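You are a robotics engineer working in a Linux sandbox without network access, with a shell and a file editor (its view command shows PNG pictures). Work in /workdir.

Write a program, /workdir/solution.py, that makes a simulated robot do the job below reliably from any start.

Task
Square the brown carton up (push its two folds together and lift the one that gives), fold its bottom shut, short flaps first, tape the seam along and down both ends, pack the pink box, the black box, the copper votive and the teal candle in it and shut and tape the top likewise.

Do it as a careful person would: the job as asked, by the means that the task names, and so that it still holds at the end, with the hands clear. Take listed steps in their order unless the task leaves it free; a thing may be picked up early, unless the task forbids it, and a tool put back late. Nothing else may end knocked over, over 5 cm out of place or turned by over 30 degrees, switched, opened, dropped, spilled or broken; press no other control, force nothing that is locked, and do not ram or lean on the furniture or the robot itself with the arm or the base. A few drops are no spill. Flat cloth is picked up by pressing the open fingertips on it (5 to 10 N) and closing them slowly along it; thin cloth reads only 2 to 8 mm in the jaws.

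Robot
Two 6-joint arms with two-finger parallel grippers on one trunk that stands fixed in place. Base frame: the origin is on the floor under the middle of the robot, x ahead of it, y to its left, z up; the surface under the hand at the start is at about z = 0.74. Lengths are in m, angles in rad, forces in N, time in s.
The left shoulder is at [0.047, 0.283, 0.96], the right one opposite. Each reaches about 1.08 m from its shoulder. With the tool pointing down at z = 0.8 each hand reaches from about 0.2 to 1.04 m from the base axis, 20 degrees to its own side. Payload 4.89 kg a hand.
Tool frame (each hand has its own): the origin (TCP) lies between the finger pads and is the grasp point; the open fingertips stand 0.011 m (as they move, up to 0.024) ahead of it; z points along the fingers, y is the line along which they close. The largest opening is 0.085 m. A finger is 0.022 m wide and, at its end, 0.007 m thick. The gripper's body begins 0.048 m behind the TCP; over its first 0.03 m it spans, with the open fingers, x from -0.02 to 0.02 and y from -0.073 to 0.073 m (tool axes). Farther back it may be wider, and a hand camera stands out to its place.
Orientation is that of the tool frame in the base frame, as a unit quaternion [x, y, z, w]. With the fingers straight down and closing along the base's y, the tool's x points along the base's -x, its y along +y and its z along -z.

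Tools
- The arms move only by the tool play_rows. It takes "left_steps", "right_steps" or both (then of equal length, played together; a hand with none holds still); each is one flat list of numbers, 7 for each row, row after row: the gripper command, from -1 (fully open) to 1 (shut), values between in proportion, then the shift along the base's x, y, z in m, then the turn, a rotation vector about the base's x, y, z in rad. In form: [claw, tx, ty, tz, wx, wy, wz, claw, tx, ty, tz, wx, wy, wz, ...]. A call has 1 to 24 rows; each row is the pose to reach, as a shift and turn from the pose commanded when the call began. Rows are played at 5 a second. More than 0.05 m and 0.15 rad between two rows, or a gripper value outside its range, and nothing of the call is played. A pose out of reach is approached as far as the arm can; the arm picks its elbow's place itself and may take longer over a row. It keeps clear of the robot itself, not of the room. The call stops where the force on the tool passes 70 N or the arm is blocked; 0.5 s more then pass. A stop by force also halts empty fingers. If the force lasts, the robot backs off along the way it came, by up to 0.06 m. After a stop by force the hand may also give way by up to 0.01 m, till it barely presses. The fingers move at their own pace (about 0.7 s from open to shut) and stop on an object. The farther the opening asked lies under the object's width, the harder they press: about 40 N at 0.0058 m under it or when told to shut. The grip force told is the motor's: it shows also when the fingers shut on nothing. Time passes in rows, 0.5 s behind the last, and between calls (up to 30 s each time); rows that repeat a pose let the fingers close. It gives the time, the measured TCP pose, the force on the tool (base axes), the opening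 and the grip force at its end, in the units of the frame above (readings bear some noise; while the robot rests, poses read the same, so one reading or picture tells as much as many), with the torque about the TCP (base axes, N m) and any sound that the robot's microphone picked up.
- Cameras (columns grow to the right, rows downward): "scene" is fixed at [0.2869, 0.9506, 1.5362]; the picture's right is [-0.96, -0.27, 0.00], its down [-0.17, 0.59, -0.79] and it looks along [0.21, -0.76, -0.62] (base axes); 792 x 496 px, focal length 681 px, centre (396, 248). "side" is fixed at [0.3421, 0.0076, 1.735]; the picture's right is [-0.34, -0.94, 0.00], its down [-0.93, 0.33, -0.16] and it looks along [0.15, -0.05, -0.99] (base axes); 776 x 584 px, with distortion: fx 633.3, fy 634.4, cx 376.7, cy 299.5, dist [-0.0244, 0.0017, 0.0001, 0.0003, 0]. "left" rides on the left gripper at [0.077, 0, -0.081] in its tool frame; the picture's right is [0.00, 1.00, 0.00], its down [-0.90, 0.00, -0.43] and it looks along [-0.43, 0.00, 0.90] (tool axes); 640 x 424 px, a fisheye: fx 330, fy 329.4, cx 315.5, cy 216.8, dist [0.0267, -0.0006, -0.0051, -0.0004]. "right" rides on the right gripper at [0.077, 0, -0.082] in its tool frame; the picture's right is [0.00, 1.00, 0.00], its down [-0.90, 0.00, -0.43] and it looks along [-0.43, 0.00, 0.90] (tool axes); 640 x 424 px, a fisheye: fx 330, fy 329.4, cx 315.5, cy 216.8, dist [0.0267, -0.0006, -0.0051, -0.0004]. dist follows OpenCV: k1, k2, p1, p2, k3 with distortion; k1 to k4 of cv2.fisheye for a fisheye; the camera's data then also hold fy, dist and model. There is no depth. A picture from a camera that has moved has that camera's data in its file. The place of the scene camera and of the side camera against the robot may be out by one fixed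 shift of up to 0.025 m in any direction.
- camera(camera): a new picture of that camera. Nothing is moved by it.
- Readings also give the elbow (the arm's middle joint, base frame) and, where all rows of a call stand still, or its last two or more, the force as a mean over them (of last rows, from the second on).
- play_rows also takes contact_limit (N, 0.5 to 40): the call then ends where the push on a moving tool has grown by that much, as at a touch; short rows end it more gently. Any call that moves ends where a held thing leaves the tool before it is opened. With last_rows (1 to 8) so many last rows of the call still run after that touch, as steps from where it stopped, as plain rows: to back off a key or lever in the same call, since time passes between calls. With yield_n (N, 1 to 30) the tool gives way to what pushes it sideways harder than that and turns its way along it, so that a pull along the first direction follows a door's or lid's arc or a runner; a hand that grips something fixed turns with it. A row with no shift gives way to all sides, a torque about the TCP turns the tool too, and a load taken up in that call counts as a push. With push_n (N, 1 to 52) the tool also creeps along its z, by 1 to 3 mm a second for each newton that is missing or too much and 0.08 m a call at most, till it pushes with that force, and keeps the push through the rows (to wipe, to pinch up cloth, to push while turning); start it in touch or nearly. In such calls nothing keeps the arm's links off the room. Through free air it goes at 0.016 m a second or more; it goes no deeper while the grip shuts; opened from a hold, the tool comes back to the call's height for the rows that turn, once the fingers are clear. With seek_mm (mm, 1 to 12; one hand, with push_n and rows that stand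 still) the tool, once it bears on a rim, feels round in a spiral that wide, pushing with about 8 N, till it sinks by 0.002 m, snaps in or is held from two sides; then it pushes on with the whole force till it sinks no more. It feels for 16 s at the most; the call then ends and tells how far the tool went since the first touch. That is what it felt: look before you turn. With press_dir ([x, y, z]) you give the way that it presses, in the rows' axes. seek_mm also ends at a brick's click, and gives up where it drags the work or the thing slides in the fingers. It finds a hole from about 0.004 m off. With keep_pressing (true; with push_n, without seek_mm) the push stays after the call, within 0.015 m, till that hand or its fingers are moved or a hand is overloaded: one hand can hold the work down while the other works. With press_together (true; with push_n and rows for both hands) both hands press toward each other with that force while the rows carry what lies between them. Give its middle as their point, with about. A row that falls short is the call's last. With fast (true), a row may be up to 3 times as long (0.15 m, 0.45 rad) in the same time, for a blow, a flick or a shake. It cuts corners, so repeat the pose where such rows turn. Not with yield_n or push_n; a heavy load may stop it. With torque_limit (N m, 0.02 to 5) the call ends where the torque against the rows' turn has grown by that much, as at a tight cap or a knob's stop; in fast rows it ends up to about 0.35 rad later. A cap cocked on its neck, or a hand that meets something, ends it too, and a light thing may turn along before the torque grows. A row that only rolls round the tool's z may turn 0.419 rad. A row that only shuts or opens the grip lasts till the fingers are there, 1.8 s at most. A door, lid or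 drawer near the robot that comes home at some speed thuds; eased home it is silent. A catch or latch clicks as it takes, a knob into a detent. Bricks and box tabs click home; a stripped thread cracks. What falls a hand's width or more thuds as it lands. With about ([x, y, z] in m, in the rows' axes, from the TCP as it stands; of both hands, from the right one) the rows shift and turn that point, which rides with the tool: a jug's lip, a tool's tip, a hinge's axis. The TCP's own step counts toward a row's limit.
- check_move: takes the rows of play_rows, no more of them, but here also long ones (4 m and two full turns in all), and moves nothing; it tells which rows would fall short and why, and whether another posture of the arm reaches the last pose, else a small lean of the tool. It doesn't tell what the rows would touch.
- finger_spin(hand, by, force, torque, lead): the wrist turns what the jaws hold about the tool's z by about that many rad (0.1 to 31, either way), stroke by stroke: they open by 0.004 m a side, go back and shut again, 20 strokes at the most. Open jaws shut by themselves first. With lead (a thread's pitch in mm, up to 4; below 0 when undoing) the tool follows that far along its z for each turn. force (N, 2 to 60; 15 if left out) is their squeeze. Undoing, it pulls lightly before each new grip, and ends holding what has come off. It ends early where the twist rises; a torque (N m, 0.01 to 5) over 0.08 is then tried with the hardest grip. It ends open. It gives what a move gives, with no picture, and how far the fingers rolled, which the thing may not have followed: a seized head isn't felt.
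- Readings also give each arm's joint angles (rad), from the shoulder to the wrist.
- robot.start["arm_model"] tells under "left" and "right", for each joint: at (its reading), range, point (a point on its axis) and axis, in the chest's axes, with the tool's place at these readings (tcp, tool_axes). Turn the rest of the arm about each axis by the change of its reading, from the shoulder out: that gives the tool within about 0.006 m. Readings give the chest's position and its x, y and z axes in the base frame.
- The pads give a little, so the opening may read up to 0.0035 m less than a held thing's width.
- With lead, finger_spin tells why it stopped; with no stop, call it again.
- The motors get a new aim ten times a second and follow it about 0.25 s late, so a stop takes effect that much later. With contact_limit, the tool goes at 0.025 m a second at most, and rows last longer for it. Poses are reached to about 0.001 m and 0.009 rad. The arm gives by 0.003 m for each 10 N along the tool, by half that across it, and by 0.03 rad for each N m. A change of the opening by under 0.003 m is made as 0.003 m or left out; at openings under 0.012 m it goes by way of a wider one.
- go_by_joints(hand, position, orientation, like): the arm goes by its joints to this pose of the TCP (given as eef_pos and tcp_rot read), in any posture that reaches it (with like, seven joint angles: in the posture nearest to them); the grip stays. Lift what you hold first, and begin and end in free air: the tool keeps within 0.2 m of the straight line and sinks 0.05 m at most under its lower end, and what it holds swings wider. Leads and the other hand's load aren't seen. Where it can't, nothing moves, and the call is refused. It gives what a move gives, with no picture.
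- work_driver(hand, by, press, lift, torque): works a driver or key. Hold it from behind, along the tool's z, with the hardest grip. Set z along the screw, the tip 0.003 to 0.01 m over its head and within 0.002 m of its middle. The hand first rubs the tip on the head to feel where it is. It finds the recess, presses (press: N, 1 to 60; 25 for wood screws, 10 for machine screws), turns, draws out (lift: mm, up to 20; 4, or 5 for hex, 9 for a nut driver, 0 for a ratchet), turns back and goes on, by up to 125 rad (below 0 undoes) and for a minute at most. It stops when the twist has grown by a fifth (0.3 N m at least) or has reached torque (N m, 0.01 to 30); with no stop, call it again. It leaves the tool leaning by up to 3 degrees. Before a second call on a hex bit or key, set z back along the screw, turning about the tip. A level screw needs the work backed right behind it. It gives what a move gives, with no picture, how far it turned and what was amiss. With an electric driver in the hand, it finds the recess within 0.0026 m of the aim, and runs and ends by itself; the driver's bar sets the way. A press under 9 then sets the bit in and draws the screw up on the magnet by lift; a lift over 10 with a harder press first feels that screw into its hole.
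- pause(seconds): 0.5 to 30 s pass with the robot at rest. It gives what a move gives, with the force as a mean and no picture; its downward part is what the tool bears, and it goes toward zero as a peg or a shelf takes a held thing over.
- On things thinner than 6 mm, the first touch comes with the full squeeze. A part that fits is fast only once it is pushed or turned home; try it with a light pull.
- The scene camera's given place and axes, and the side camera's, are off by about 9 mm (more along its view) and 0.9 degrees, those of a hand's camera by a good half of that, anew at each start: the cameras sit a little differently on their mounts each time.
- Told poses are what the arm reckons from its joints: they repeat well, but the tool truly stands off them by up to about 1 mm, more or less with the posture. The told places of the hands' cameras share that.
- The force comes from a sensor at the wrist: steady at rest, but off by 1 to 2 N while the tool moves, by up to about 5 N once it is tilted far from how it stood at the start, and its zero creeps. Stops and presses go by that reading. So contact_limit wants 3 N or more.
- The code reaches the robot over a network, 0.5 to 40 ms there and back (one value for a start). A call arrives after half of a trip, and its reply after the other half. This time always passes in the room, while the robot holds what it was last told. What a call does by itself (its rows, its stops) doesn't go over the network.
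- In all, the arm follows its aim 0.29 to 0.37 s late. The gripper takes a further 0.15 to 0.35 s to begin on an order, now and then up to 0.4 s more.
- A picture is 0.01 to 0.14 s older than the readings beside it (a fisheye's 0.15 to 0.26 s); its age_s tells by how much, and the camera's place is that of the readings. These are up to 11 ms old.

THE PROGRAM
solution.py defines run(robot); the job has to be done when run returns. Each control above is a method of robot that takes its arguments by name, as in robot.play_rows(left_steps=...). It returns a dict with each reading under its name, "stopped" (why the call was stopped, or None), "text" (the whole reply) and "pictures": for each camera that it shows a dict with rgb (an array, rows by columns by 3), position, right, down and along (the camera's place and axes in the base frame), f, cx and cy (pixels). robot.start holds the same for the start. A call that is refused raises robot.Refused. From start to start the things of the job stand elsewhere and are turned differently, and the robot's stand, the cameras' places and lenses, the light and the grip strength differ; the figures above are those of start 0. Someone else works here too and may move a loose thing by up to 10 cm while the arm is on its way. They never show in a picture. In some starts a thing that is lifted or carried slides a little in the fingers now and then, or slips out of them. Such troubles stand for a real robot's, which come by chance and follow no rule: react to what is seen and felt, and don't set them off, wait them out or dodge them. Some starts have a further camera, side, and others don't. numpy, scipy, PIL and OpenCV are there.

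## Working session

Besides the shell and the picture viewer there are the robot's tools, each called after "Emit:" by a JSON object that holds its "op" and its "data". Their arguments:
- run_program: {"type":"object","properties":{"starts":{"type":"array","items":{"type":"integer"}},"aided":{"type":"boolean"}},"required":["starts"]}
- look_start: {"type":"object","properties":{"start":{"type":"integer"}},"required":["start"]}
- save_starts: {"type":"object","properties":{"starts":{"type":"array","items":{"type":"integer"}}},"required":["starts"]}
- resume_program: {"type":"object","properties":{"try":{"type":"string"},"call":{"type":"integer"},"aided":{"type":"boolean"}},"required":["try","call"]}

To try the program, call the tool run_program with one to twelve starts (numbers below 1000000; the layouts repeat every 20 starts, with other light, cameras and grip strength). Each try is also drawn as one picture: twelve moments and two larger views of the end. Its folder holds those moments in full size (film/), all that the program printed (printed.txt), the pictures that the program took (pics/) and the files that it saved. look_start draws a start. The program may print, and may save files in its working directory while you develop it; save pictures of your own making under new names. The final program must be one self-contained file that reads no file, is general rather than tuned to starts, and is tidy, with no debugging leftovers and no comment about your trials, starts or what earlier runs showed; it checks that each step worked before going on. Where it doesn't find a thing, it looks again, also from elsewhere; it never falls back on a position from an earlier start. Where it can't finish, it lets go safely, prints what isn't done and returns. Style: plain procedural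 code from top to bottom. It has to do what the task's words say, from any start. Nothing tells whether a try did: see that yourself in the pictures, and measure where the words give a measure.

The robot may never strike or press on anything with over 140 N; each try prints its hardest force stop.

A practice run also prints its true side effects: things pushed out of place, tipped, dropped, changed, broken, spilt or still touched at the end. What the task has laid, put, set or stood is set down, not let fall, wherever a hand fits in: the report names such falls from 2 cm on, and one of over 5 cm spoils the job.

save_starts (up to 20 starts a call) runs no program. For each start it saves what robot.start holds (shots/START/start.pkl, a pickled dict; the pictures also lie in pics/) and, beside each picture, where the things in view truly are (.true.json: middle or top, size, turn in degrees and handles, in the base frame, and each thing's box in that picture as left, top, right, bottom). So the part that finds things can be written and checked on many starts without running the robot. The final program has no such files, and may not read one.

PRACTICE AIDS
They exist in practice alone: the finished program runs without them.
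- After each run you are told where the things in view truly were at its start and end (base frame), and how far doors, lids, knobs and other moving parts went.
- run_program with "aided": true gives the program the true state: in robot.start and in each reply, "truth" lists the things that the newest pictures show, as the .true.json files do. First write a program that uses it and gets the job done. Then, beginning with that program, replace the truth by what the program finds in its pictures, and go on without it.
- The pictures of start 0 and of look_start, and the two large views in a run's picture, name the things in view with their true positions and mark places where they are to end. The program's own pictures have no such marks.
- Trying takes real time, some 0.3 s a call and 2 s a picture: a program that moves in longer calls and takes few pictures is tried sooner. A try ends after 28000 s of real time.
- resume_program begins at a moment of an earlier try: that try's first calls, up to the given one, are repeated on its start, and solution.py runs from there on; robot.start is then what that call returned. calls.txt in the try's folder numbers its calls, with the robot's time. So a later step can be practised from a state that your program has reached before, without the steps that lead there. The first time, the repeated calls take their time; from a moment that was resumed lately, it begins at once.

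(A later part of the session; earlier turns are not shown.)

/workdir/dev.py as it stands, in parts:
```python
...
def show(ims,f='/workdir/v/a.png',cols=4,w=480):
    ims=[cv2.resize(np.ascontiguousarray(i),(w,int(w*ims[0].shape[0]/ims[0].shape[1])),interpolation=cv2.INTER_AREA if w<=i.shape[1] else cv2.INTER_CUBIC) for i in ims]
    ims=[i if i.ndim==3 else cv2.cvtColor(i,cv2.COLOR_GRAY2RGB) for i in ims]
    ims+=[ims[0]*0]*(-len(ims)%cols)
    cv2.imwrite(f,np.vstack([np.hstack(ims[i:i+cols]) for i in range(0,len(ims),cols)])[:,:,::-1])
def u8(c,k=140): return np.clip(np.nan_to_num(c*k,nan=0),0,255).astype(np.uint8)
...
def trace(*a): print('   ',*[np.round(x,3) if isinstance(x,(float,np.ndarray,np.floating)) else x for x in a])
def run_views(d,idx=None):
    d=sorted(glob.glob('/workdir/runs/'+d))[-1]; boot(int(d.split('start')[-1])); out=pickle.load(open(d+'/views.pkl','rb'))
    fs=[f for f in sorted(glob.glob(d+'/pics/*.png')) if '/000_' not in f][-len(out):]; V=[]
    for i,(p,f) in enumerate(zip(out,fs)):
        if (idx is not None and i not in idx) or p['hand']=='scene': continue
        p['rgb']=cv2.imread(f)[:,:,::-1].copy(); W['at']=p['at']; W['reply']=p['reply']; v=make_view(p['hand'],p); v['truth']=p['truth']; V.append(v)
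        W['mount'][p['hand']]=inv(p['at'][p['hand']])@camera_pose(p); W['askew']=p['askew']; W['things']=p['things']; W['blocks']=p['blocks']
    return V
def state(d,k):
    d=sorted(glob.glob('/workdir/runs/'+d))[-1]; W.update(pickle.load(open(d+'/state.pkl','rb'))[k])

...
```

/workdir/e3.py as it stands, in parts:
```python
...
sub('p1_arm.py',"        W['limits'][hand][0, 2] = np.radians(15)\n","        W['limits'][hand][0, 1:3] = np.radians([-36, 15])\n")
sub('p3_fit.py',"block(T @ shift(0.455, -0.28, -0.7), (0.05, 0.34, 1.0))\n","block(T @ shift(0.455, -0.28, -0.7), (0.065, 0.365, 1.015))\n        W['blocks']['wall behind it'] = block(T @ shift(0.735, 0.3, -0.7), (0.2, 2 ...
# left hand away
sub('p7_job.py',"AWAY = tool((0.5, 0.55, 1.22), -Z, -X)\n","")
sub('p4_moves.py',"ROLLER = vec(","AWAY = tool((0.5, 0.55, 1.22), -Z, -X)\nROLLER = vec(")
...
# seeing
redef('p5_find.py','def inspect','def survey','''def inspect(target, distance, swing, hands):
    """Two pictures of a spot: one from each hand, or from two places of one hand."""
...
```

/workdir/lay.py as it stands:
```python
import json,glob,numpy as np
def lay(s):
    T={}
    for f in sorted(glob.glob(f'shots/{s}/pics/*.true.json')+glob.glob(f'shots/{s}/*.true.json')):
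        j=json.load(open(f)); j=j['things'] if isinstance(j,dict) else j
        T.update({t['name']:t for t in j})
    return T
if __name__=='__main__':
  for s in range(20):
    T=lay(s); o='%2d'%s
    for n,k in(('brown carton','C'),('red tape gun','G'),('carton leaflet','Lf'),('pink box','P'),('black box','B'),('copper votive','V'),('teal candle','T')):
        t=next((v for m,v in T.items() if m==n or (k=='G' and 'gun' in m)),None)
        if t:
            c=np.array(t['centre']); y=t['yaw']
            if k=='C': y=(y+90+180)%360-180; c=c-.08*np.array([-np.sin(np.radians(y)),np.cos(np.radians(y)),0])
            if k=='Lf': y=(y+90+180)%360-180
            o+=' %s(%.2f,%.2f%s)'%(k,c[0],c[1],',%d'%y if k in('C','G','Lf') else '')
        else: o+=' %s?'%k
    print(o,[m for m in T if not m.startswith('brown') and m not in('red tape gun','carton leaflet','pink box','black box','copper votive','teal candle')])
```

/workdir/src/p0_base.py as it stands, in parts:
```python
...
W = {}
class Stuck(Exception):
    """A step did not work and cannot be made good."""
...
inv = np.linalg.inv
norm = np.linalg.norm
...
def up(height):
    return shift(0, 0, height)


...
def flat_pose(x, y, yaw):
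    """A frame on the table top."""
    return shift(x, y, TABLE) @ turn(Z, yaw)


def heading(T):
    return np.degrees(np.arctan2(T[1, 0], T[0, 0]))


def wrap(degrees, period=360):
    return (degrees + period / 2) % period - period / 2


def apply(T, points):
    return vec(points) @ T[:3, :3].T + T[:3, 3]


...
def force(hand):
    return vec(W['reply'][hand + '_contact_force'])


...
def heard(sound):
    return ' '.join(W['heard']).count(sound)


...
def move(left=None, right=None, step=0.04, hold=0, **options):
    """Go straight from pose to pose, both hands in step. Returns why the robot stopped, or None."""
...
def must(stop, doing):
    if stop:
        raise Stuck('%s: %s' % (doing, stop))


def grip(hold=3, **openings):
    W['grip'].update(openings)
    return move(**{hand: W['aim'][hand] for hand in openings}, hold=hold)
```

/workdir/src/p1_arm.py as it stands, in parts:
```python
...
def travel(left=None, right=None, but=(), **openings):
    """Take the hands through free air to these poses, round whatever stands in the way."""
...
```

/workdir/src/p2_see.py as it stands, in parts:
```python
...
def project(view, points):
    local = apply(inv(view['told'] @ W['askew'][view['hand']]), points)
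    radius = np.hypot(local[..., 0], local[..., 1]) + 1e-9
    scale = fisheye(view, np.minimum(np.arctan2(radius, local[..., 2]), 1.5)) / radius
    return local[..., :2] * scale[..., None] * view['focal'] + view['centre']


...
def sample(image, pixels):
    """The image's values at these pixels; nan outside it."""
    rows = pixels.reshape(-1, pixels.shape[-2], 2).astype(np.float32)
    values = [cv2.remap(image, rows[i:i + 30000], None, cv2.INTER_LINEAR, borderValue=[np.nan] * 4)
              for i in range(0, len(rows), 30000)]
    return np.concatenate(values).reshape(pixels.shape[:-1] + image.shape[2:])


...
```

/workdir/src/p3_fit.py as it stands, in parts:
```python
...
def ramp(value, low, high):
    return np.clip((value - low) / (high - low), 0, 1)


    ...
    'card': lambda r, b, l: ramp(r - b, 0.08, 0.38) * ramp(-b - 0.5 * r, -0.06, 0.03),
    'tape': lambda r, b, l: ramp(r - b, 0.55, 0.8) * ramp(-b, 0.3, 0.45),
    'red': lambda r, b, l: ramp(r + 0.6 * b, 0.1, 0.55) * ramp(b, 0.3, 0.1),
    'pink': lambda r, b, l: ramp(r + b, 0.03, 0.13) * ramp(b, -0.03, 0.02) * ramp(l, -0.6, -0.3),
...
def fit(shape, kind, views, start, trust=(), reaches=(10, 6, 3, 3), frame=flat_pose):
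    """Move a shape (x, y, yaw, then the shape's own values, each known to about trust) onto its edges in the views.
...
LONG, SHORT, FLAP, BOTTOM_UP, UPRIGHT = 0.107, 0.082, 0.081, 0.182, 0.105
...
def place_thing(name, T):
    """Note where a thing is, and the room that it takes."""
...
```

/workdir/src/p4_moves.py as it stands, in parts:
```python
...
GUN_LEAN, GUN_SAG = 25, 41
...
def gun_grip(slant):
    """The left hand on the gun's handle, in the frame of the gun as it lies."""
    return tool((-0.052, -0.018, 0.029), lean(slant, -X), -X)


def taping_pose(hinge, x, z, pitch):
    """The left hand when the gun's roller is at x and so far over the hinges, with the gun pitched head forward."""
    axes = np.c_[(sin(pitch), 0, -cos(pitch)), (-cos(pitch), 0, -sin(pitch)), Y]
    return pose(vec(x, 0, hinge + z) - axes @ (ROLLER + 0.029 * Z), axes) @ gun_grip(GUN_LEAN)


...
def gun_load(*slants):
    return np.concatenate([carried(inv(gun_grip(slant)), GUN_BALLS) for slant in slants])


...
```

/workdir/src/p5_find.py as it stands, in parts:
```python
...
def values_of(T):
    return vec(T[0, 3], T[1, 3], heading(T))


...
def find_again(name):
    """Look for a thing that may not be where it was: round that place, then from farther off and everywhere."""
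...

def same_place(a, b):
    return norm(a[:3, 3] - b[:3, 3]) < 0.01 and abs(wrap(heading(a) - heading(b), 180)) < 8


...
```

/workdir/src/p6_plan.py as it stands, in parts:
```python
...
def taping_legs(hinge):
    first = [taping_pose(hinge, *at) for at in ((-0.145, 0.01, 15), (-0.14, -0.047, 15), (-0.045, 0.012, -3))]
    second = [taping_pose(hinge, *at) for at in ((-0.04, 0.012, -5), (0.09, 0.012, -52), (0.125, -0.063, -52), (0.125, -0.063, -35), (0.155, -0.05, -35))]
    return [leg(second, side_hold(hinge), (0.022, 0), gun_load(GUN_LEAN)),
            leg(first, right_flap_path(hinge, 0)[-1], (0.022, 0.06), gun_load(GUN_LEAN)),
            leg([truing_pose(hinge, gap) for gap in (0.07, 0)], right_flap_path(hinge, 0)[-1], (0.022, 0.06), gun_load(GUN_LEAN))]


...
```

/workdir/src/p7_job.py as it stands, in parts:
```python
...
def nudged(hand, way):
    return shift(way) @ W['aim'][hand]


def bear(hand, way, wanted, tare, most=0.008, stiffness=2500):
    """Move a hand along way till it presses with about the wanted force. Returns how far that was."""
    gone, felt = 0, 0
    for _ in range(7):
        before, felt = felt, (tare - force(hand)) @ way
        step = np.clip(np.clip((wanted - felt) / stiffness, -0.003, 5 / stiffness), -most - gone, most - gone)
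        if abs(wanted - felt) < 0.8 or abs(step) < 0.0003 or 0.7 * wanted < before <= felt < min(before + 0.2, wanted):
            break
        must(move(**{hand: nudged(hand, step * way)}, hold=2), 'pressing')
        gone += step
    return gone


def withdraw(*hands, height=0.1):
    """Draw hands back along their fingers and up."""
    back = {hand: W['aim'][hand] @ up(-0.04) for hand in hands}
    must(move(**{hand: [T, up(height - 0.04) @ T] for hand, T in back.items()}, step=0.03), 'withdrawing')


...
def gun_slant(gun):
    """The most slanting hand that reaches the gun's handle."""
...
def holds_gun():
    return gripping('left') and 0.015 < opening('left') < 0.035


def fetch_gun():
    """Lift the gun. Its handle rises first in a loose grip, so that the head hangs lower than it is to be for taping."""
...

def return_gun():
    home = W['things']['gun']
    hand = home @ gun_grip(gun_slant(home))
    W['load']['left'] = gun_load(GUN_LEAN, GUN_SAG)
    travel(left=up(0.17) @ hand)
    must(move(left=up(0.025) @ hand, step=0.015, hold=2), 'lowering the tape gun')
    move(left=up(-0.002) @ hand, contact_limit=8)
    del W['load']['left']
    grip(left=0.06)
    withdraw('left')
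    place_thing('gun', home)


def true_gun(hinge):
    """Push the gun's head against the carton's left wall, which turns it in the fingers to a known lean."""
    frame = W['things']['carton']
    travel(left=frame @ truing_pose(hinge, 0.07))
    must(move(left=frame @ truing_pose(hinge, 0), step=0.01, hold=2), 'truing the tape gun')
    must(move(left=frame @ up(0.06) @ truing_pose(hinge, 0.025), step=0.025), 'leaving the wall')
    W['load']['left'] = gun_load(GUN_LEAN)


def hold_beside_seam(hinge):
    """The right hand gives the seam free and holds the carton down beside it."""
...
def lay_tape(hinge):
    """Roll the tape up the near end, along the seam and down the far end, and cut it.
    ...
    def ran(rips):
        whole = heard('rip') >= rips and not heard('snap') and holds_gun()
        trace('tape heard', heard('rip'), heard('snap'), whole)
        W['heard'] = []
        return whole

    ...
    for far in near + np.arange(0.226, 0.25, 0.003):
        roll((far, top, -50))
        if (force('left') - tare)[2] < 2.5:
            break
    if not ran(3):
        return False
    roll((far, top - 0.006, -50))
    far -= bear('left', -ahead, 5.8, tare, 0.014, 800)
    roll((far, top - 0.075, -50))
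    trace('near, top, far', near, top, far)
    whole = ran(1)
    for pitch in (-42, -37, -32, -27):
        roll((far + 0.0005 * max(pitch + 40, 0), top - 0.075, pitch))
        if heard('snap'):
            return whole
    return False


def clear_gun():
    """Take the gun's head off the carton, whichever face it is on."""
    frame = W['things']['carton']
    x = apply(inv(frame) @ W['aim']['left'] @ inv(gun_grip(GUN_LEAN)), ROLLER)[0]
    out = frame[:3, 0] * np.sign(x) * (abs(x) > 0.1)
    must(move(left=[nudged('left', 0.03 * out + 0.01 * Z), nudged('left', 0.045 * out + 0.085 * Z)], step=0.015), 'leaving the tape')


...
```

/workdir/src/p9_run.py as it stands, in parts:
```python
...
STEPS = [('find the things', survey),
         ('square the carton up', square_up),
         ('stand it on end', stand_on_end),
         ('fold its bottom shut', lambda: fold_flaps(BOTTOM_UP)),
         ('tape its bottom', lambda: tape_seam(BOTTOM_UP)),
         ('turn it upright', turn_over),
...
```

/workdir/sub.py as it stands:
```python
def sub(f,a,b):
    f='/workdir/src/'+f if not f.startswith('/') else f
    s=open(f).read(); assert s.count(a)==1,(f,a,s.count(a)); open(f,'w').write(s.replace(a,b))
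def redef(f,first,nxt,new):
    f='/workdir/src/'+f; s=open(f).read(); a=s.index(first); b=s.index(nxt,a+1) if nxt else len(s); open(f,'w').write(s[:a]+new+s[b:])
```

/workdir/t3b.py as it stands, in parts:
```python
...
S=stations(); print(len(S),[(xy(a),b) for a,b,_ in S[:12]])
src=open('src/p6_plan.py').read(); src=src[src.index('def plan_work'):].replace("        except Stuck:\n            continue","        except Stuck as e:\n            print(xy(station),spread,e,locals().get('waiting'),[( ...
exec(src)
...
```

```bash
cd /workdir && cat lg | head -30; ./lg 045_start102 4 4 | cut -c1-230
```

```text
#!/usr/bin/env python3
"""lg RUN [FIRST [LAST]] [-q]: compact log"""
import sys,glob,re
a=[x for x in sys.argv[1:] if x[0]!='-']; q='-q' in sys.argv
d=sorted(glob.glob('/workdir/runs/'+a[0]))[-1]; lo=int(a[1]) if len(a)>1 else 0; hi=int(a[2]) if len(a)>2 else (lo if len(a)>1 else 99)
k=-1; out=[]; last={}; lt=None
for l in open(d+'/log.txt'):
    l=l.rstrip()
    m=re.search(r'===== (\d+)',l)
    if m: k=int(m[1])
    if not lo<=k<=hi or l.startswith(('    ~','  File "/nix')) or l.strip().startswith(('~','^')): continue
    l=re.sub(r'; the commanded pose.*| \(the readings.*','',l).replace('the force on the tool changed by as much as was asked','TOUCH').replace('stopped in row','@').replace(', ',',')
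    l=re.sub(r'stops so far[^|]*\|?','',l); l=re.sub(r' +',' ',l)
    if ' . l[' in l:
        if q and '@' not in l and 'heard' not in l: continue
        for h in 'lr':
            m=re.search(h+r'\[([^]]*)\] F\[([^]]*)\] o(\d+)(g\d+)?',l); p=list(map(float,(m[1]+','+m[2]+','+m[3]).split(',')))
            if h in last and max(abs(x-y) for x,y in zip(p,last[h]))<1.6: l=l.replace(m[0],'')
            else: last[h]=p; l=l.replace(m[0],'%s[%s] F%s o%s'%(h,m[1],','.join('%d'%round(x) for x in p[3:6]),m[3]+(m[4] or '')))
        out.append(re.sub(r' +',' ',l.replace(' . ',' '))[:200])
    elif ' pic ' in l:
        t=l.split('TRUE')[1] if 'TRUE' in l else ''
        t=re.sub(r' (bw|rw)=\d+| \w[tb]f=0(?= |$)','',t)
        if 'scene' in l:
            if t!=lt and out: out[-1]+=' >>'+t
        elif t!=lt or not q: out.append(' '.join(l.split()[:4])+(t if t!=lt else ''))
        lt=t
    elif 'gun off' in l: out[-1]+=' G'+re.sub(r'.*gun off|twist |lean |\[[^]]*\]$','',l)
    else: out.append(l[:200])
print('\n'.join(out))
 191.3 ===== 4 tape its bottom
 191.3 gun slant 15
 195.8 l[407,433,878] F0,-1,0 o61 r[563,81,944] F-2,-2,12 o61g3
195.8 pic 18 left [0.474,0.138,0.871] -160.0 90 bbf=90 fbf=90 ftf=2 lbf=89 lw=87 rbf=89
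 195.8 gun [0.472 0.454 3.471] 0.833 0.829
 197.2 l[410,432,812] F0,-1,0 o61 
 199.6 l[421,432,768] F0,0,0 o61 
 201.6 l[421,432,768] F-1,1,3 o22g7 
 203.9 l[421,432,820] F0,-1,-3 o22g10 
 205.5 
 207.5 l[421,432,937] F0,0,-4 o22g36 r[563,81,944] F-2,-2,14 o61g3
 212.7 l[433,228,1087] F-2,0,-5 o22g36 
 215.1 l[456,163,1088] F-3,1,-5 o22g36 
 216.3 l[447,186,1147] F-2,0,-4 o22g36 
 220.8 l[288,-20,1110] F-1,0,-5 o22g37 
 222.6 l[298,-16,1053] F-2,0,-4 o22g36 
 224.2 l[312,-11,1053] F-4,-1,-5 o22g36 r[564,81,944] F-1,-1,12 o61g3
 225.5 l[315,-9,1053] F-5,-1,-4 o22g36 
 226.7 l[318,-8,1053] F-7,-2,-4 o22g36 r[564,81,944] F2,0,11 o61g2
 230.2 l[334,-2,1122] F-2,0,-5 o22g36 heard: rip,rip
 233.4 l[376,13,1133] F-4,0,10 o22g36 heard: rip
 233.4 tape heard 3 0 True
 234.6 l[377,13,1133] F-3,0,4 o22g36 
 236.6 l[414,27,1135] F-2,-1,5 o22g36 heard: rip
 237.9 
 239.1 l[414,28,1135] F-2,-1,3 o22g36 
 241.1 l[448,39,1136] F-2,0,0 o22g36 heard: rip
 241.1 tape heard 2 0 True
 242.6 r[601,-22,980] F1,1,1 o66
 245.0 l[448,40,1136] F-2,0,3 o22g36 r[504,-23,970] F2,-4,2 o0
 247.0 r[504,-24,944] F-1,-5,18 o0
 249.7 l[504,61,1136] F-2,-1,4 o22g36 heard: rip
 253.1 l[591,92,1132] F-2,0,-1 o22g36 heard: rip,rip,rip
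 254.3 l[590,92,1132] F-2,0,4 o22g37 
 255.6 
 256.8 l[590,91,1132] F-2,1,2 o22g36 
 259.6 l[650,114,1116] F-3,0,-1 o22g36 
 260.9 l[650,114,1115] F-2,1,3 o22g36 
 263.7 l[704,133,1086] F-2,0,0 o22g36 heard: rip
 264.9 l[704,133,1084] F-1,0,5 o22g37 
 266.2 l[704,133,1085] F-2,0,2 o22g36 
 267.4 l[705,134,1084] F-1,0,4 o22g36 
 268.6 
 270.4 l[727,141,1084] F-2,0,2 o22g36 heard: rip
 271.7 l[730,143,1083] F0,1,-4 o22g37 
 271.7 tape heard 6 0 True
 272.9 l[731,143,1079] F3,2,-2 o22g36 heard: rip
 274.1 l[729,143,1078] F3,2,-3 o22g36 
 275.4 
 276.6 l[727,142,1078] F4,2,-4 o22g37 
 280.0 l[727,142,1009] F3,2,-4 o22g36 heard: rip
 280.0 near,top,far -0.112 0.013 0.113
 280.0 tape heard 2 0 True
 282.1 l[709,136,1028] F10,5,0 o22g37 r[503,-24,944] F-5,-7,19 o0
 283.7 l[696,131,1036] F9,4,3 o22g37 r[502,-24,944] F-8,-8,20 o0
 285.3 l[684,128,1046] F13,6,6 o22g37 
 287.0 l[672,124,1054] F15,6,13 o22g36 
 289.4 l[709,135,1131] F-1,0,-5 o22g36 r[503,-24,944] F-5,-7,19 o0
 293.1 l[532,270,1214] F-1,-1,-4 o22g37 heard: snap
 296.5 l[421,433,938] F0,-1,-4 o22g36 
 299.2 l[422,433,819] F0,-1,0 o0 r[503,-24,944] F2,-5,4 o0 @ 9 (left hand): the held thing left the tool
 299.2 Traceback (most recent call last):
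 File "solution.py",line 1943,in run
 step()
 File "solution.py",line 1840,in <lambda>
 ('tape its bottom',lambda: tape_seam(BOTTOM_UP)),
 File "solution.py",line 1784,in tape_seam
 return_gun()
 File "solution.py",line 1684,in return_gun
 must(move(left=up(0.025) @ hand,step=0.015,hold=2),'lowering the tape gun')
 File "solution.py",line 183,in must
 raise Stuck('%s: %s' % (doing,stop))
<run_path>.Stuck: lowering the tape gun: @ 9 (left hand): the held thing left the tool
 G [ -5. -40. -42.] 9.9 19.6  >> [0.464,0.135,0.871] -156.0 90 bbf=90 btf=1 fbf=90 lbf=89 lw=87 rbf=89
 303.1 r[504,-24,1023] F2,-5,2 o0
 306.9 l[422,433,899] F0,-1,0 o0  G [ 9. -40. -121.] 9.9 19.6 
```

View /workdir/runs/045_start102/film.png

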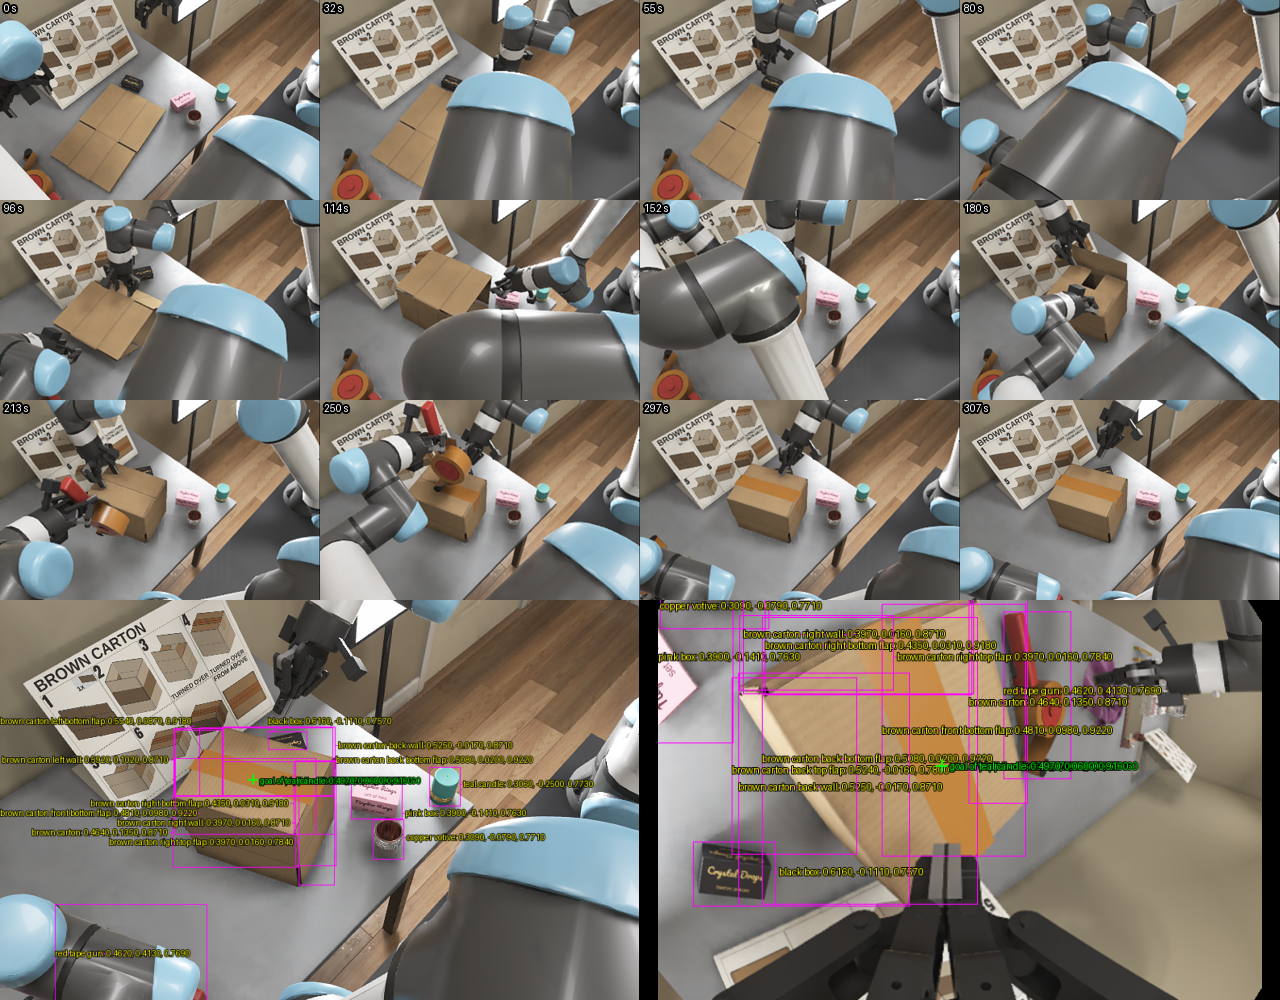

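```bash
cd /workdir && for r in 036_start1 038_start0 041_start102 038_start2; do echo $r; ./lg $r 4 9 | grep -B3 -A6 "near,top,far" | cut -c1-150; done; cat gun.py | head -30; ls v | head -50
```

```text
036_start1
 235.1 tape heard 6 0 True
 236.4 l[773,184,1078] F6,-1,3 o22g39 
 239.3 l[772,184,1025] F4,-2,-4 o22g40 heard: rip
 239.3 near,top,far -0.112 0.009 0.114
 239.3 tape heard 1 0 True
 241.4 l[752,176,1042] F5,-1,-4 o22g39 heard: snap
 243.9 l[792,192,1127] F0,-2,-5 o22g39 
 245.4 r[551,-11,1027] F1,-2,-4 o0
 249.3 l[685,321,1069] F0,-2,-5 o22g39 
 252.7 l[559,452,939] F0,-1,-4 o22g40 
--
 609.9 tape heard 6 0 True
 611.2 l[770,166,999] F6,0,5 o22g39 
 614.1 l[769,166,947] F4,-2,-3 o22g40 heard: rip,rip
 614.1 near,top,far -0.113 0.007 0.113
 614.1 tape heard 2 0 True
 616.2 l[748,159,963] F5,-2,-5 o22g39 heard: snap,rip,snap
 618.7 l[790,171,1048] F0,-2,-5 o22g39 
 620.2 r[534,-10,949] F1,-1,-4 o0
 623.8 l[681,315,1031] F0,-1,-4 o22g39 
 626.9 l[559,452,939] F0,-1,-4 o22g39 
038_start0
 268.7 l[748,98,1073] F8,3,-3 o22g40 
 270.0 
 272.9 l[748,98,1024] F8,3,-3 o22g40 heard: rip
 272.9 near,top,far -0.112 0.008 0.11
 272.9 tape heard 2 0 True
 275.0 l[728,90,1040] F9,4,-3 o22g40 heard: snap
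 277.4 l[768,103,1126] F2,2,-4 o22g40 
 278.9 r[526,-94,1026] F1,-1,0 o0
 283.0 l[592,177,1257] F1,1,-3 o22g40 
 286.4 l[502,349,939] F0,0,-3 o22g39 
--
 662.1 l[752,82,996] F8,4,4 o22g39 
 663.3 
 666.2 l[751,82,945] F6,3,-3 o22g39 heard: rip,rip
 666.2 near,top,far -0.112 0.005 0.113
 666.2 tape heard 2 0 True
 668.3 l[729,76,960] F8,3,-4 o22g40 heard: snap,rip,snap
 670.8 l[771,87,1046] F2,1,-4 o22g40 
 672.2 r[514,-92,949] F1,-1,-1 o0
 676.1 l[639,212,1034] F2,1,-3 o22g39 
 679.4 l[504,348,939] F-1,0,-3 o22g40 
041_start102
 282.8 tape heard 6 0 True
 284.0 l[713,128,1082] F4,2,4 o22g36 
 286.4 l[712,127,1042] F1,2,-4 o22g35 heard: rip
 286.4 near,top,far -0.114 0.014 0.118
 286.4 tape heard 1 0 True
 288.5 l[692,119,1058] F1,1,-4 o22g36 heard: snap
 290.9 l[733,136,1142] F-2,0,-4 o22g36 
 292.3 r[492,-74,1026] F2,-5,2 o0
 296.2 l[552,320,1254] F-1,-1,-5 o22g36 
 299.9 l[419,434,938] F0,0,-4 o22g36 
038_start2
 256.1 tape heard 6 0 True
 257.3 l[714,223,1080] F3,2,6 o22g40 
 260.1 l[713,223,1028] F1,2,-2 o22g40 heard: rip,rip
 260.1 near,top,far -0.113 0.012 0.116
 260.1 tape heard 2 0 True
 262.2 l[695,211,1044] F1,3,-2 o22g40 heard: snap
 264.6 l[732,234,1130] F-3,1,-3 o22g40 
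 266.1 l[733,234,1130] F-3,-1,-3 o22g40 r[528,-8,1026] F-1,0,0 o0
 270.2 l[572,335,1078] F-1,1,-4 o22g41 
 273.4 l[422,435,939] F1,0,-5 o22g41 
ROLLER=A(.1415,-.0505,0)
def grip_on_gun(beta,side,x=-.05): return tool([x,-.018,0],[np.sin(rad(beta)),0,-np.cos(rad(beta))],x=side*X)
def gun_at(C,p,psi):
    c,s=np.cos(rad(psi)),np.sin(rad(psi)); R=np.c_[[s,0,-c],[-c,0,-s],[0,1,0]]
    return C@pose(A(p)-R@ROLLER,R)
def gun_truth(g,cam='scene'):
    t=snap(cam).get('red tape gun')
    if t is None: print('   no gun'); return
    G=inv(S['at']['left']@inv(g)); c=G@A(*t['centre'],1); h=G@A(*t['handles'][0],1); d=(c-h)[:3]
    print('   gun off',(c[:3]*1000).round(),'twist %.1f lean %.1f'%(np.degrees(np.arctan2(d[2],d[0])),np.degrees(np.arctan2(d[1],d[0]))-10.8),'tq',S['r']['left_ft_torque'],S['r']['left_opening'])
a.png
all_scene.png
b.png
l00.png
l01.png
l02.png
l03.png
l04.png
l05.png
l06.png
l07.png
l08.png
l09.png
l10.png
l11.png
l12.png
l13.png
l14.png
l15.png
l16.png
l17.png
l18.png
l19.png
o1.txt
o2.txt
scene.png
side.png
world0.pkl
world1.pkl
world10.pkl
world11.pkl
world12.pkl
world13.pkl
world14.pkl
world15.pkl
world16.pkl
world17.pkl
world18.pkl
world19.pkl
world2.pkl
world3.pkl
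world4.pkl
world5.pkl
world6.pkl
world7.pkl
world8.pkl
world9.pkl
```

```bash
cd /workdir && cat > rg.py <<'EOF'
exec(open('dev.py').read())
V=run_views('045_start102',[18]+list(range(8)))
state('045_start102',4); G=W['things']['gun']
V2=run_views('045_start102',[18]); G=flat_pose(*fit(gun_shape,'red',V2,values_of(G))[0])
def rect(v,z,k=3000):
    xs=np.arange(-.0,.18,1/k); ys=np.arange(.085,-.085,-1/k)
    P=np.stack(np.meshgrid(xs,ys,[z]),-1).reshape(len(ys),len(xs),3)
    im=u8(sample(v['colours'],project(v,apply(G,P)))**.7,170)
    for x in np.arange(0,.18,.02): cv2.line(im,(int(x*k),0),(int(x*k),8),(0,255,0),1); cv2.putText(im,'%d'%round(x*1000),(int(x*k),20),0,.35,(0,255,0),1)
    for y in np.arange(-.08,.085,.02): cv2.line(im,(0,int((.085-y)*k)),(8,int((.085-y)*k)),(0,255,0),1); cv2.putText(im,'%d'%round(y*1000),(10,int((.085-y)*k)),0,.35,(0,255,0),1)
    cv2.circle(im,(int(.1415*k),int((.085+.0505)*k)),2,(0,255,0),-1)
    return im
for v in V: print(apply(inv(G),v['told'][:3,3]).round(2))
show([rect(V2[0],.054),rect(V[4],.054)],cols=2,w=540)
EOF
python3 rg.py
```

```text
[-0.1  -0.1   0.56]
[-0.19 -0.62  0.56]
[ 0.07 -0.22  0.52]
[-0.01 -0.71  0.62]
[ 0.08 -0.04  0.54]
[ 0.04 -0.6   0.52]
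[ 0.07 -0.21  0.49]
[ 0.03 -0.6   0.49]
[-0.16 -0.02  0.2 ]
```

View /workdir/v/a.png

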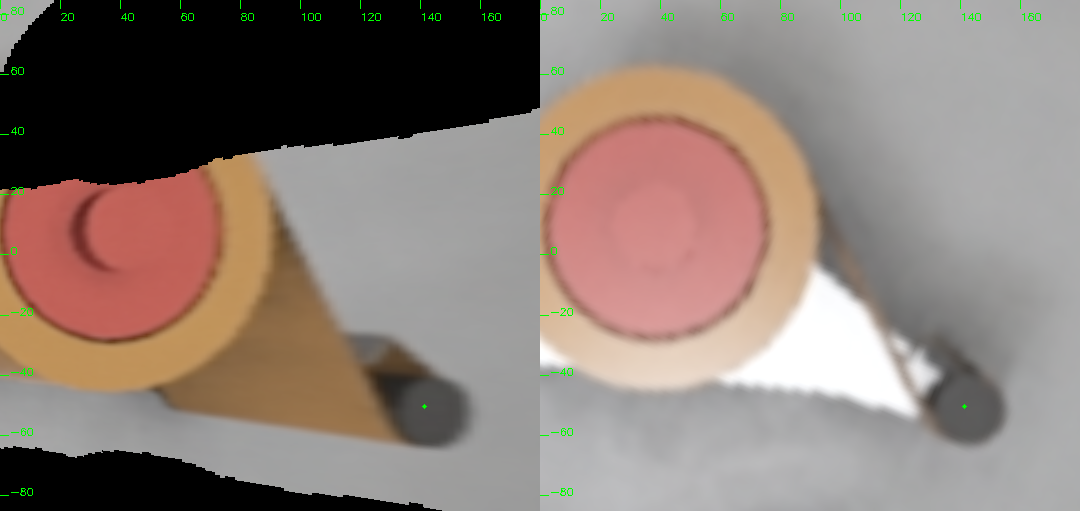

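```bash
cd /workdir && cat > e_y.py <<'EOF'
def exp4():
    hinge = BOTTOM_UP
    frame = W['things']['carton']
    ahead = frame[:3, 0]
    fetch_gun()
    bear('right', -Z, 12, W['tare'])
    true_gun(hinge)

    def roll(*points, step=0.006):
        must(move(left=[frame @ taping_pose(hinge, *point) for point in points], step=step, hold=2), 'taping')

    def spy():
        W['robot'].camera(camera='scene')

    travel(left=frame @ taping_pose(hinge, -0.145, 0.01, 15))
    roll((-0.135, -0.047, 15), step=0.015)
    tare = force('left')
    roll((-0.119, -0.047, 15))
    near = -0.119 + bear('left', ahead, 5.8, tare, 0.016, 800)
    roll((near, 0.004, 15), (near - 0.002, 0.012, 12), (near + 0.002, 0.019, 6), (near + 0.012, 0.019, 0), (near + 0.013, 0.013, 0))
    top = 0.013 - bear('left', -Z, 8, tare, 0.014)
    for x, pitch in ((-0.07, -3), (-0.04, -5), (0.02, -5), (0.06, -20), (0.075, -35), (0.09, -50)):
        roll((x, top, pitch), step=0.008)
        if x == -0.04 and W['grip']['right'] > 0:
            hold_beside_seam(hinge)
        top -= bear('left', -Z, 7.5, tare, 0.004, 2500 + 28 * pitch)
    spy()
    tare[:2] = force('left')[:2]
    for depth in (0.075, 0.067, 0.059):
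        trace('DEPTH', depth)
        for far in near + np.arange(0.226, 0.25, 0.003):
            roll((far, top, -50))
            if (force('left') - tare)[2] < 2.5:
                break
        roll((far, top - 0.006, -50))
        far -= bear('left', -ahead, 5.8, tare, 0.014, 800)
        spy()
        for d in np.arange(0.035, depth + 0.001, 0.008):
            roll((far, top - d, -50))
        spy()
        W['heard'] = []
        for pitch in np.arange(-48, -31, 2):
            roll((far, top - depth, pitch))
            trace('pitch', pitch, (force('left') - tare) @ frame[:3, :3], W['reply']['left_ft_torque'])
            if heard('snap') or (force('left') - tare) @ ahead > 10:
                break
        spy()
        W['robot'].camera(camera='left')
        roll((far + 0.02, top - depth, pitch), (far + 0.02, top + 0.02, -50), (0.08, top + 0.02, -50), step=0.012)
        roll((0.08, top, -50), (0.09, top, -50))
        spy()
    raise SystemExit


STEPS[4] = ('exp', exp4)
EOF
EXP=e_y.py ./mk 4 045_start102 4
```

```text
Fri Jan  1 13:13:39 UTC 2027
resume 045_start102 call ['81', '191.3', 's', 'play_rows']
```

Emit:
{"op": "resume_program", "data": {"try": "045_start102", "call": 81, "aided": true}}

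```text
start 102: the program ran to its end; ended at 344 s after 100 calls; force stops 0; side effects: carton back bottom is still touched; tape gun is still touched; picture: runs/046_start102/film.png
truly, at the start (base frame, m): brown carton middle [0.486, 0.236, 0.742], turned -76.0 degrees; pink box middle [0.396, -0.12, 0.763], turned -102.0 degrees; brown carton inside top [0.443, 0.225, 0.823], turned -76.0 degrees; black box middle [0.608, -0.044, 0.757], turned 19.0 degrees; copper votive middle [0.309, -0.079, 0.771], turned 149.0 degrees; teal candle middle [0.306, -0.25, 0.773], turned 167.0 degrees; brown carton left top flap middle [0.565, 0.281, 0.748], turned to 0.0 degrees (shut 90.0, open 0.0); brown carton left wall middle [0.48, 0.26, 0.748], turned to 2.0 degrees (shut 90.0, open 0.0); red tape gun middle [0.473, 0.454, 0.769], turned 3.0 degrees; video lamp switch middle [0.7, -0.452, 1.033], slid to 0.008 (shut 0.0, open 0.008); brown carton front top flap middle [0.575, 0.258, 0.742], turned to 0.0 degrees (shut 90.0, open 0.0); brown carton left bottom flap middle [0.395, 0.239, 0.748], turned to 0.0 degrees (shut 90.0, open 0.0); brown carton back wall middle [0.525, 0.081, 0.751], turned to 178.0 degrees (shut 90.0, open 0.0); brown carton back bottom flap middle [0.436, 0.058, 0.751], turned to 0.0 degrees (shut 90.0, open 0.0); brown carton front bottom flap middle [0.397, 0.214, 0.742], turned to 0.0 degrees (shut 90.0, open 0.0); carton leaflet middle [0.82, 0.023, 0.873], turned -88.0 degrees
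truly, at the end (base frame, m): brown carton middle [0.473, 0.137, 0.871], turned -159.0 degrees; pink box middle [0.39, -0.141, 0.763], turned -150.0 degrees; brown carton inside top [0.502, 0.061, 0.916], turned -159.0 degrees; black box middle [0.616, -0.111, 0.757], turned 60.0 degrees; copper votive middle [0.309, -0.079, 0.771], turned 149.0 degrees; teal candle middle [0.306, -0.25, 0.773], turned 167.0 degrees; brown carton back bottom flap middle [0.511, 0.02, 0.922], turned to 90.1 degrees (shut 90.0, open 0.0); brown carton back wall middle [0.525, -0.018, 0.871], turned to 92.3 degrees (shut 90.0, open 0.0); red tape gun middle [0.653, 0.116, 1.062], turned -163.0 degrees; brown carton right bottom flap middle [0.438, 0.035, 0.918], turned to 89.8 degrees (shut 90.0, open 0.0); brown carton left bottom flap middle [0.561, 0.084, 0.918], turned to 89.8 degrees (shut 90.0, open 0.0); brown carton front bottom flap middle [0.488, 0.099, 0.922], turned to 90.1 degrees (shut 90.0, open 0.0); brown carton right wall middle [0.399, 0.022, 0.871], turned to 87.7 degrees (shut 90.0, open 0.0); brown carton back top flap middle [0.525, -0.018, 0.78], turned to 0.4 degrees (shut 90.0, open 0.0); brown carton left wall middle [0.599, 0.097, 0.871], turned to 87.7 degrees (shut 90.0, open 0.0); brown carton right top flap middle [0.399, 0.022, 0.784], turned to -0.0 degrees (shut 90.0, open 0.0)
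truly, parts that move: brown carton left top flap turns from 90 (shut) to 0 (open) degrees: 0 at the start, 0 to 0 on the way, 0 at the end; brown carton left wall turns from 90 (shut) to 0 (open) degrees: 2 at the start, 2 to 134.9 on the way, 87.7 at the end; video lamp switch slides from 0 (shut) to 8 (open) mm: 8 at the start, 8 to 8 on the way, 8 at the end; brown carton front top flap turns from 90 (shut) to 0 (open) degrees: 0 at the start, 0 to 2.7 on the way, 1.9 at the end; brown carton left bottom flap turns from 90 (shut) to 0 (open) degrees: 0 at the start, -0.1 to 91.5 on the way, 89.8 at the end; brown carton back wall turns from 90 (shut) to 0 (open) degrees: 178 at the start, 45.1 to 178 on the way, 92.3 at the end; brown carton back bottom flap turns from 90 (shut) to 0 (open) degrees: 0 at the start, 0 to 90.3 on the way, 90.1 at the end; brown carton front bottom flap turns from 90 (shut) to 0 (open) degrees: 0 at the start, 0 to 90.3 on the way, 90.1 at the end
FAILED 4 exp SystemExit() t=343
```

```bash
cd /workdir && ./lg 046_start102 4 4 | sed -n '/DEPTH/,$p' | cut -c1-170 | grep -v "^ *[0-9.]* *$"; ls runs/046_start102/pics
```

```text
 270.1 DEPTH 0.075
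 272.0 l[727,141,1083] F-2,0,3 o22g36 heard: rip
 273.2 l[730,143,1082] F0,1,-4 o22g37 
 274.4 l[731,143,1076] F2,1,-3 o22g36 heard: rip
 275.7 l[728,142,1076] F3,2,-4 o22g36 
 276.9  G [ 3. -2. 1.] 1.6 -1.5 
 279.0 l[727,142,1047] F4,2,-3 o22g36 heard: rip
 280.4 l[727,142,1039] F3,2,-4 o22g37 heard: rip
 281.9 l[727,142,1031] F3,1,-4 o22g36 
 283.3 l[727,142,1023] F3,2,-3 o22g37 
 284.7 l[727,141,1015] F2,2,-3 o22g37 
 286.1 l[727,141,1007] F3,2,-4 o22g36  G [ 4. -2. 2.] 2.3 -1.3  >> [0.475,0.138,0.871] -160.0 90 bbf=90 fbf=90 lbf=89 lw=87 rbf=89
 287.6 l[722,140,1011] F3,2,-4 o22g36 
 287.6 pitch -48 [4.691 0.306 0.2 ] [0.36,-1.09,0.21]
 289.1 l[718,139,1016] F6,3,-2 o22g37 
 289.1 pitch -46 [7.467 0.035 1.9 ] [0.2,-0.84,0.24]
 290.5 l[713,137,1021] F9,4,0 o22g36 r[504,-24,944] F-4,-6,20 o0
 290.5 pitch -44 [11.141 0.181 3.8 ] [0.27,-0.95,0.24] G [ 4. -2. 2.] 2.1 -1.6  >> [0.473,0.137,0.871] -159.0 90 bbf=90 fbf=90 lbf=89 lw=87 rbf=89 G [ 4. -2. 2.] 2.1 -1.6
290.5 pic 5 left
 294.6 l[695,130,1102] F-2,1,-4 o22g37 
 296.9 l[705,132,1083] F-3,0,2 o22g36 heard: snap,rip G [ 3. -1. 2.] 2.8 -0.3 
 296.9 DEPTH 0.067
 298.7 l[727,142,1083] F0,0,3 o22g36 heard: rip
 300.0 l[729,142,1082] F-2,0,-4 o22g36 
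 301.2 l[731,143,1079] F4,2,4 o22g37  G [ 3. -1. 3.] 2.8 -0.1 
 303.3 l[731,143,1048] F1,1,-4 o22g36 heard: rip
 304.7 l[730,143,1039] F2,1,-4 o22g36 
 306.1 l[731,144,1031] F1,2,-4 o22g36 
 307.6 l[731,143,1024] F1,1,-4 o22g37 
 309.0 l[731,143,1015] F1,1,-4 o22g36  G [ 4. -1. 3.] 3.0 -1.1 
 310.5 l[726,142,1019] F1,1,-5 o22g36 
 310.5 pitch -48 [ 2.529 -0.074 -0.4 ] [0.25,-0.87,0.25]
 311.9 l[720,139,1023] F1,1,-5 o22g36 
 311.9 pitch -46 [ 2.485 -0.484 -0.5 ] [0.16,-0.74,0.22]
 313.3 l[715,137,1027] F0,1,-4 o22g36 
 313.3 pitch -44 [ 2.05 -0.218 -0.2 ] [0.22,-0.8,0.24]
 314.8 l[710,136,1031] F2,2,-3 o22g36 heard: snap
 314.8 pitch -42 [4.084 0.102 1.3 ] [0.2,-0.7,0.17] G [ 3. -1. 2.] 2.4 -0.6  G [ 3. -1. 2.] 2.4 -0.6 
314.8 pic 10 left
 318.7 l[695,130,1102] F-2,1,-4 o22g36 
 320.9 l[704,133,1083] F-2,0,2 o22g36 r[504,-24,944] F-2,-5,20 o0 heard: rip G [ 3. -1. 2.] 2.7 0.3 
 320.9 DEPTH 0.059
 322.8 l[728,142,1083] F0,1,2 o22g36 heard: rip
 324.0 l[729,142,1082] F-2,0,-4 o22g36 
 325.3 l[731,144,1079] F3,2,3 o22g36  G [ 3. -1. 2.] 2.8 0.1 
 327.4 l[731,143,1048] F1,1,-4 o22g36 heard: rip
 328.8 l[731,143,1040] F0,1,-4 o22g36 
 330.2 l[731,143,1031] F1,2,-4 o22g36 
 331.6 l[731,143,1023] F1,1,-4 o22g36  G [ 4. -1. 2.] 2.8 -1.1 
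 333.1 l[726,141,1028] F2,1,-5 o22g36 
 333.1 pitch -48 [ 3.33 -0.793 -0.4 ] [0.3,-0.89,0.19]
 334.6 l[721,139,1031] F1,2,-4 o22g36 
 334.6 pitch -46 [ 2.973 -0.023 -0.2 ] [0.29,-0.89,0.27]
 336.0 l[715,137,1036] F1,1,-5 o22g36 
 336.0 pitch -44 [ 2.639 -0.646 -0.8 ] [0.19,-0.78,0.2]
 337.4 l[710,135,1039] F2,2,-3 o22g36 heard: snap
 337.4 pitch -42 [3.862 0.077 0.8 ] [0.25,-0.75,0.17] G [ 4. -1. 3.] 3.1 -1.2  G [ 4. -1. 3.] 3.1 -1.2 
337.4 pic 15 left
 341.1 l[696,130,1102] F-1,0,-4 o22g37 
 343.4 l[705,132,1083] F-4,0,2 o22g36 heard: rip G [ 4. -1. 3.] 2.9 -0.1 
 343.4 Traceback (most recent call last):
 File "solution.py",line 1943,in run
 step()
 File "solution.py",line 2005,in exp4
 raise SystemExit
SystemExit
 G [ 4. -1. 3.] 2.9 -0.1  G [ 4. -1. 3.] 2.9 -0.1 
107_left.json
107_left.png
151_scene.json
151_scene.png
157_scene.json
157_scene.png
164_scene.json
164_scene.png
168_scene.json
168_scene.png
169_left.json
169_left.png
172_scene.json
172_scene.png
176_scene.json
176_scene.png
182_scene.json
182_scene.png
187_scene.json
187_scene.png
188_left.json
188_left.png
191_scene.json
191_scene.png
195_scene.json
195_scene.png
200_scene.json
200_scene.png
205_scene.json
205_scene.png
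206_left.json
206_left.png
209_scene.json
209_scene.png
210_scene.json
210_scene.png
211_scene.json
211_scene.png
```

```bash
cd /workdir && python3 - <<'EOF'
exec(open('dev.py').read())
d='runs/046_start102/pics/'
I=[cv2.imread(d+f)[:,:,::-1] for f in ('168_scene.png','187_scene.png','169_left.png','188_left.png')]
I[0]=cv2.resize(I[0][120:332,180:500],(640,424),interpolation=cv2.INTER_CUBIC); I[1]=cv2.resize(I[1][120:332,180:500],(640,424),interpolation=cv2.INTER_CUBIC)
show(I,cols=2,w=640)
EOF
```

```text
(no output)
```

View /workdir/v/a.png

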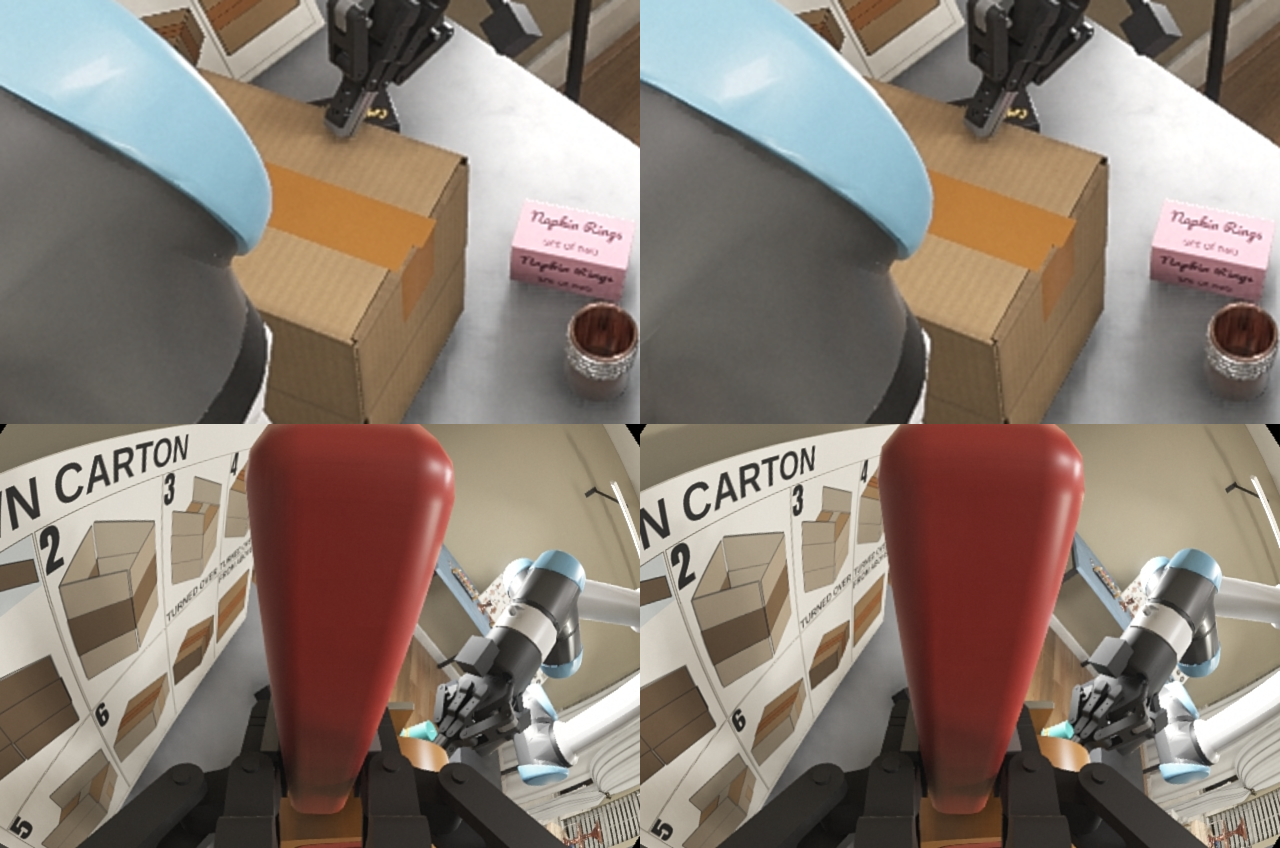

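```bash
cd /workdir && python3 - <<'EOF'
from sub import *
sub('p7_job.py','''def bear(hand, way, wanted, tare, most=0.008, stiffness=2500):
    """Move a hand along way till it presses with about the wanted force. Returns how far that was."""''',
'''def bear(hand, way, wanted, tare, most=0.008, stiffness=2500, rise=0):
    """Move a hand along way, rising by that share, till it presses with about the wanted force. Returns how far that was."""''')
sub('p7_job.py',"nudged(hand, step * way)}","nudged(hand, step * (way + rise * Z))}")
sub('p7_job.py','''    roll((-0.135, -0.047, 15), step=0.015)
    tare, W['heard'] = force('left'), []
    roll((-0.119, -0.047, 15))
    near = -0.119 + bear('left', ahead, 5.8, tare, 0.016, 800)
''','''    roll((-0.135, -0.059, 15), step=0.015)
    tare = force('left')
    roll((-0.119, -0.048, 15))
    near = -0.119 + bear('left', ahead, 5.8, tare, 0.016, 800, 0.7)
    roll((near, -0.042 + 0.7 * (near + 0.119), 15))
    W['heard'] = []
''')
sub('p7_job.py','''    roll((far, top - 0.075, -50))
    trace('near, top, far', near, top, far)
    whole = ran(1)
    for pitch in (-42, -37, -32, -27):
        roll((far + 0.0005 * max(pitch + 40, 0), top - 0.075, pitch))
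''','''    roll((far, top - 0.064, -50))
    trace('near, top, far', near, top, far)
    whole = ran(1)
    for depth, pitch in ((0.064, -42), (0.06, -38), (0.054, -34), (0.046, -29)):
        roll((far, top - depth, pitch))
''')
redef('p7_job.py','def return_gun','def true_gun','''def return_gun():
    """Lay the gun down where it was taken from; if it slips on the way, find it and see to that."""
    home = W['things']['gun']
    for _ in range(3):
        hand = home @ gun_grip(gun_slant(home))
        W['load']['left'] = gun_load(GUN_LEAN, GUN_SAG)
        travel(left=up(0.17) @ hand)
        lowered = holds_gun() and not move(left=up(0.025) @ hand, step=0.015, hold=2)
        if holds_gun():
            move(left=up(-0.002) @ hand, contact_limit=8)
        del W['load']['left']
        grip(left=0.06)
        withdraw('left')
        place_thing('gun', home)
        if not lowered:
            find_again('gun')
        if same_place(W['things']['gun'], home, 3):
            return
        fetch_gun()
    raise Stuck('the tape gun could not be put back')


''')
sub('p5_find.py','''def same_place(a, b):
    return norm(a[:3, 3] - b[:3, 3]) < 0.01 and abs(wrap(heading(a) - heading(b), 180)) < 8''','''def same_place(a, b, slack=1):
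    return norm(a[:3, 3] - b[:3, 3]) < 0.01 * slack and abs(wrap(heading(a) - heading(b), 180)) < 8 * slack''')
sub('p7_job.py','''        true_gun(hinge)
        whole = lay_tape(hinge)
        clear_gun()
''','''        try:
            true_gun(hinge)
            whole = lay_tape(hinge)
        except Stuck:
            if holds_gun():
                raise
            whole = False
        clear_gun()
''')
sub('p6_plan.py',"(-0.14, -0.047, 15)","(-0.135, -0.059, 15)")
sub('p6_plan.py',"(0.125, -0.063, -52), (0.125, -0.063, -35)","(0.125, -0.056, -52), (0.125, -0.056, -35)")
sub('p3_fit.py',"""    'tape': lambda r, b, l: ramp(r - b, 0.55, 0.8) * ramp(-b, 0.3, 0.45),
""","")
EOF
./mk 9
```

```text
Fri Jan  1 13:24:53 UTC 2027
```

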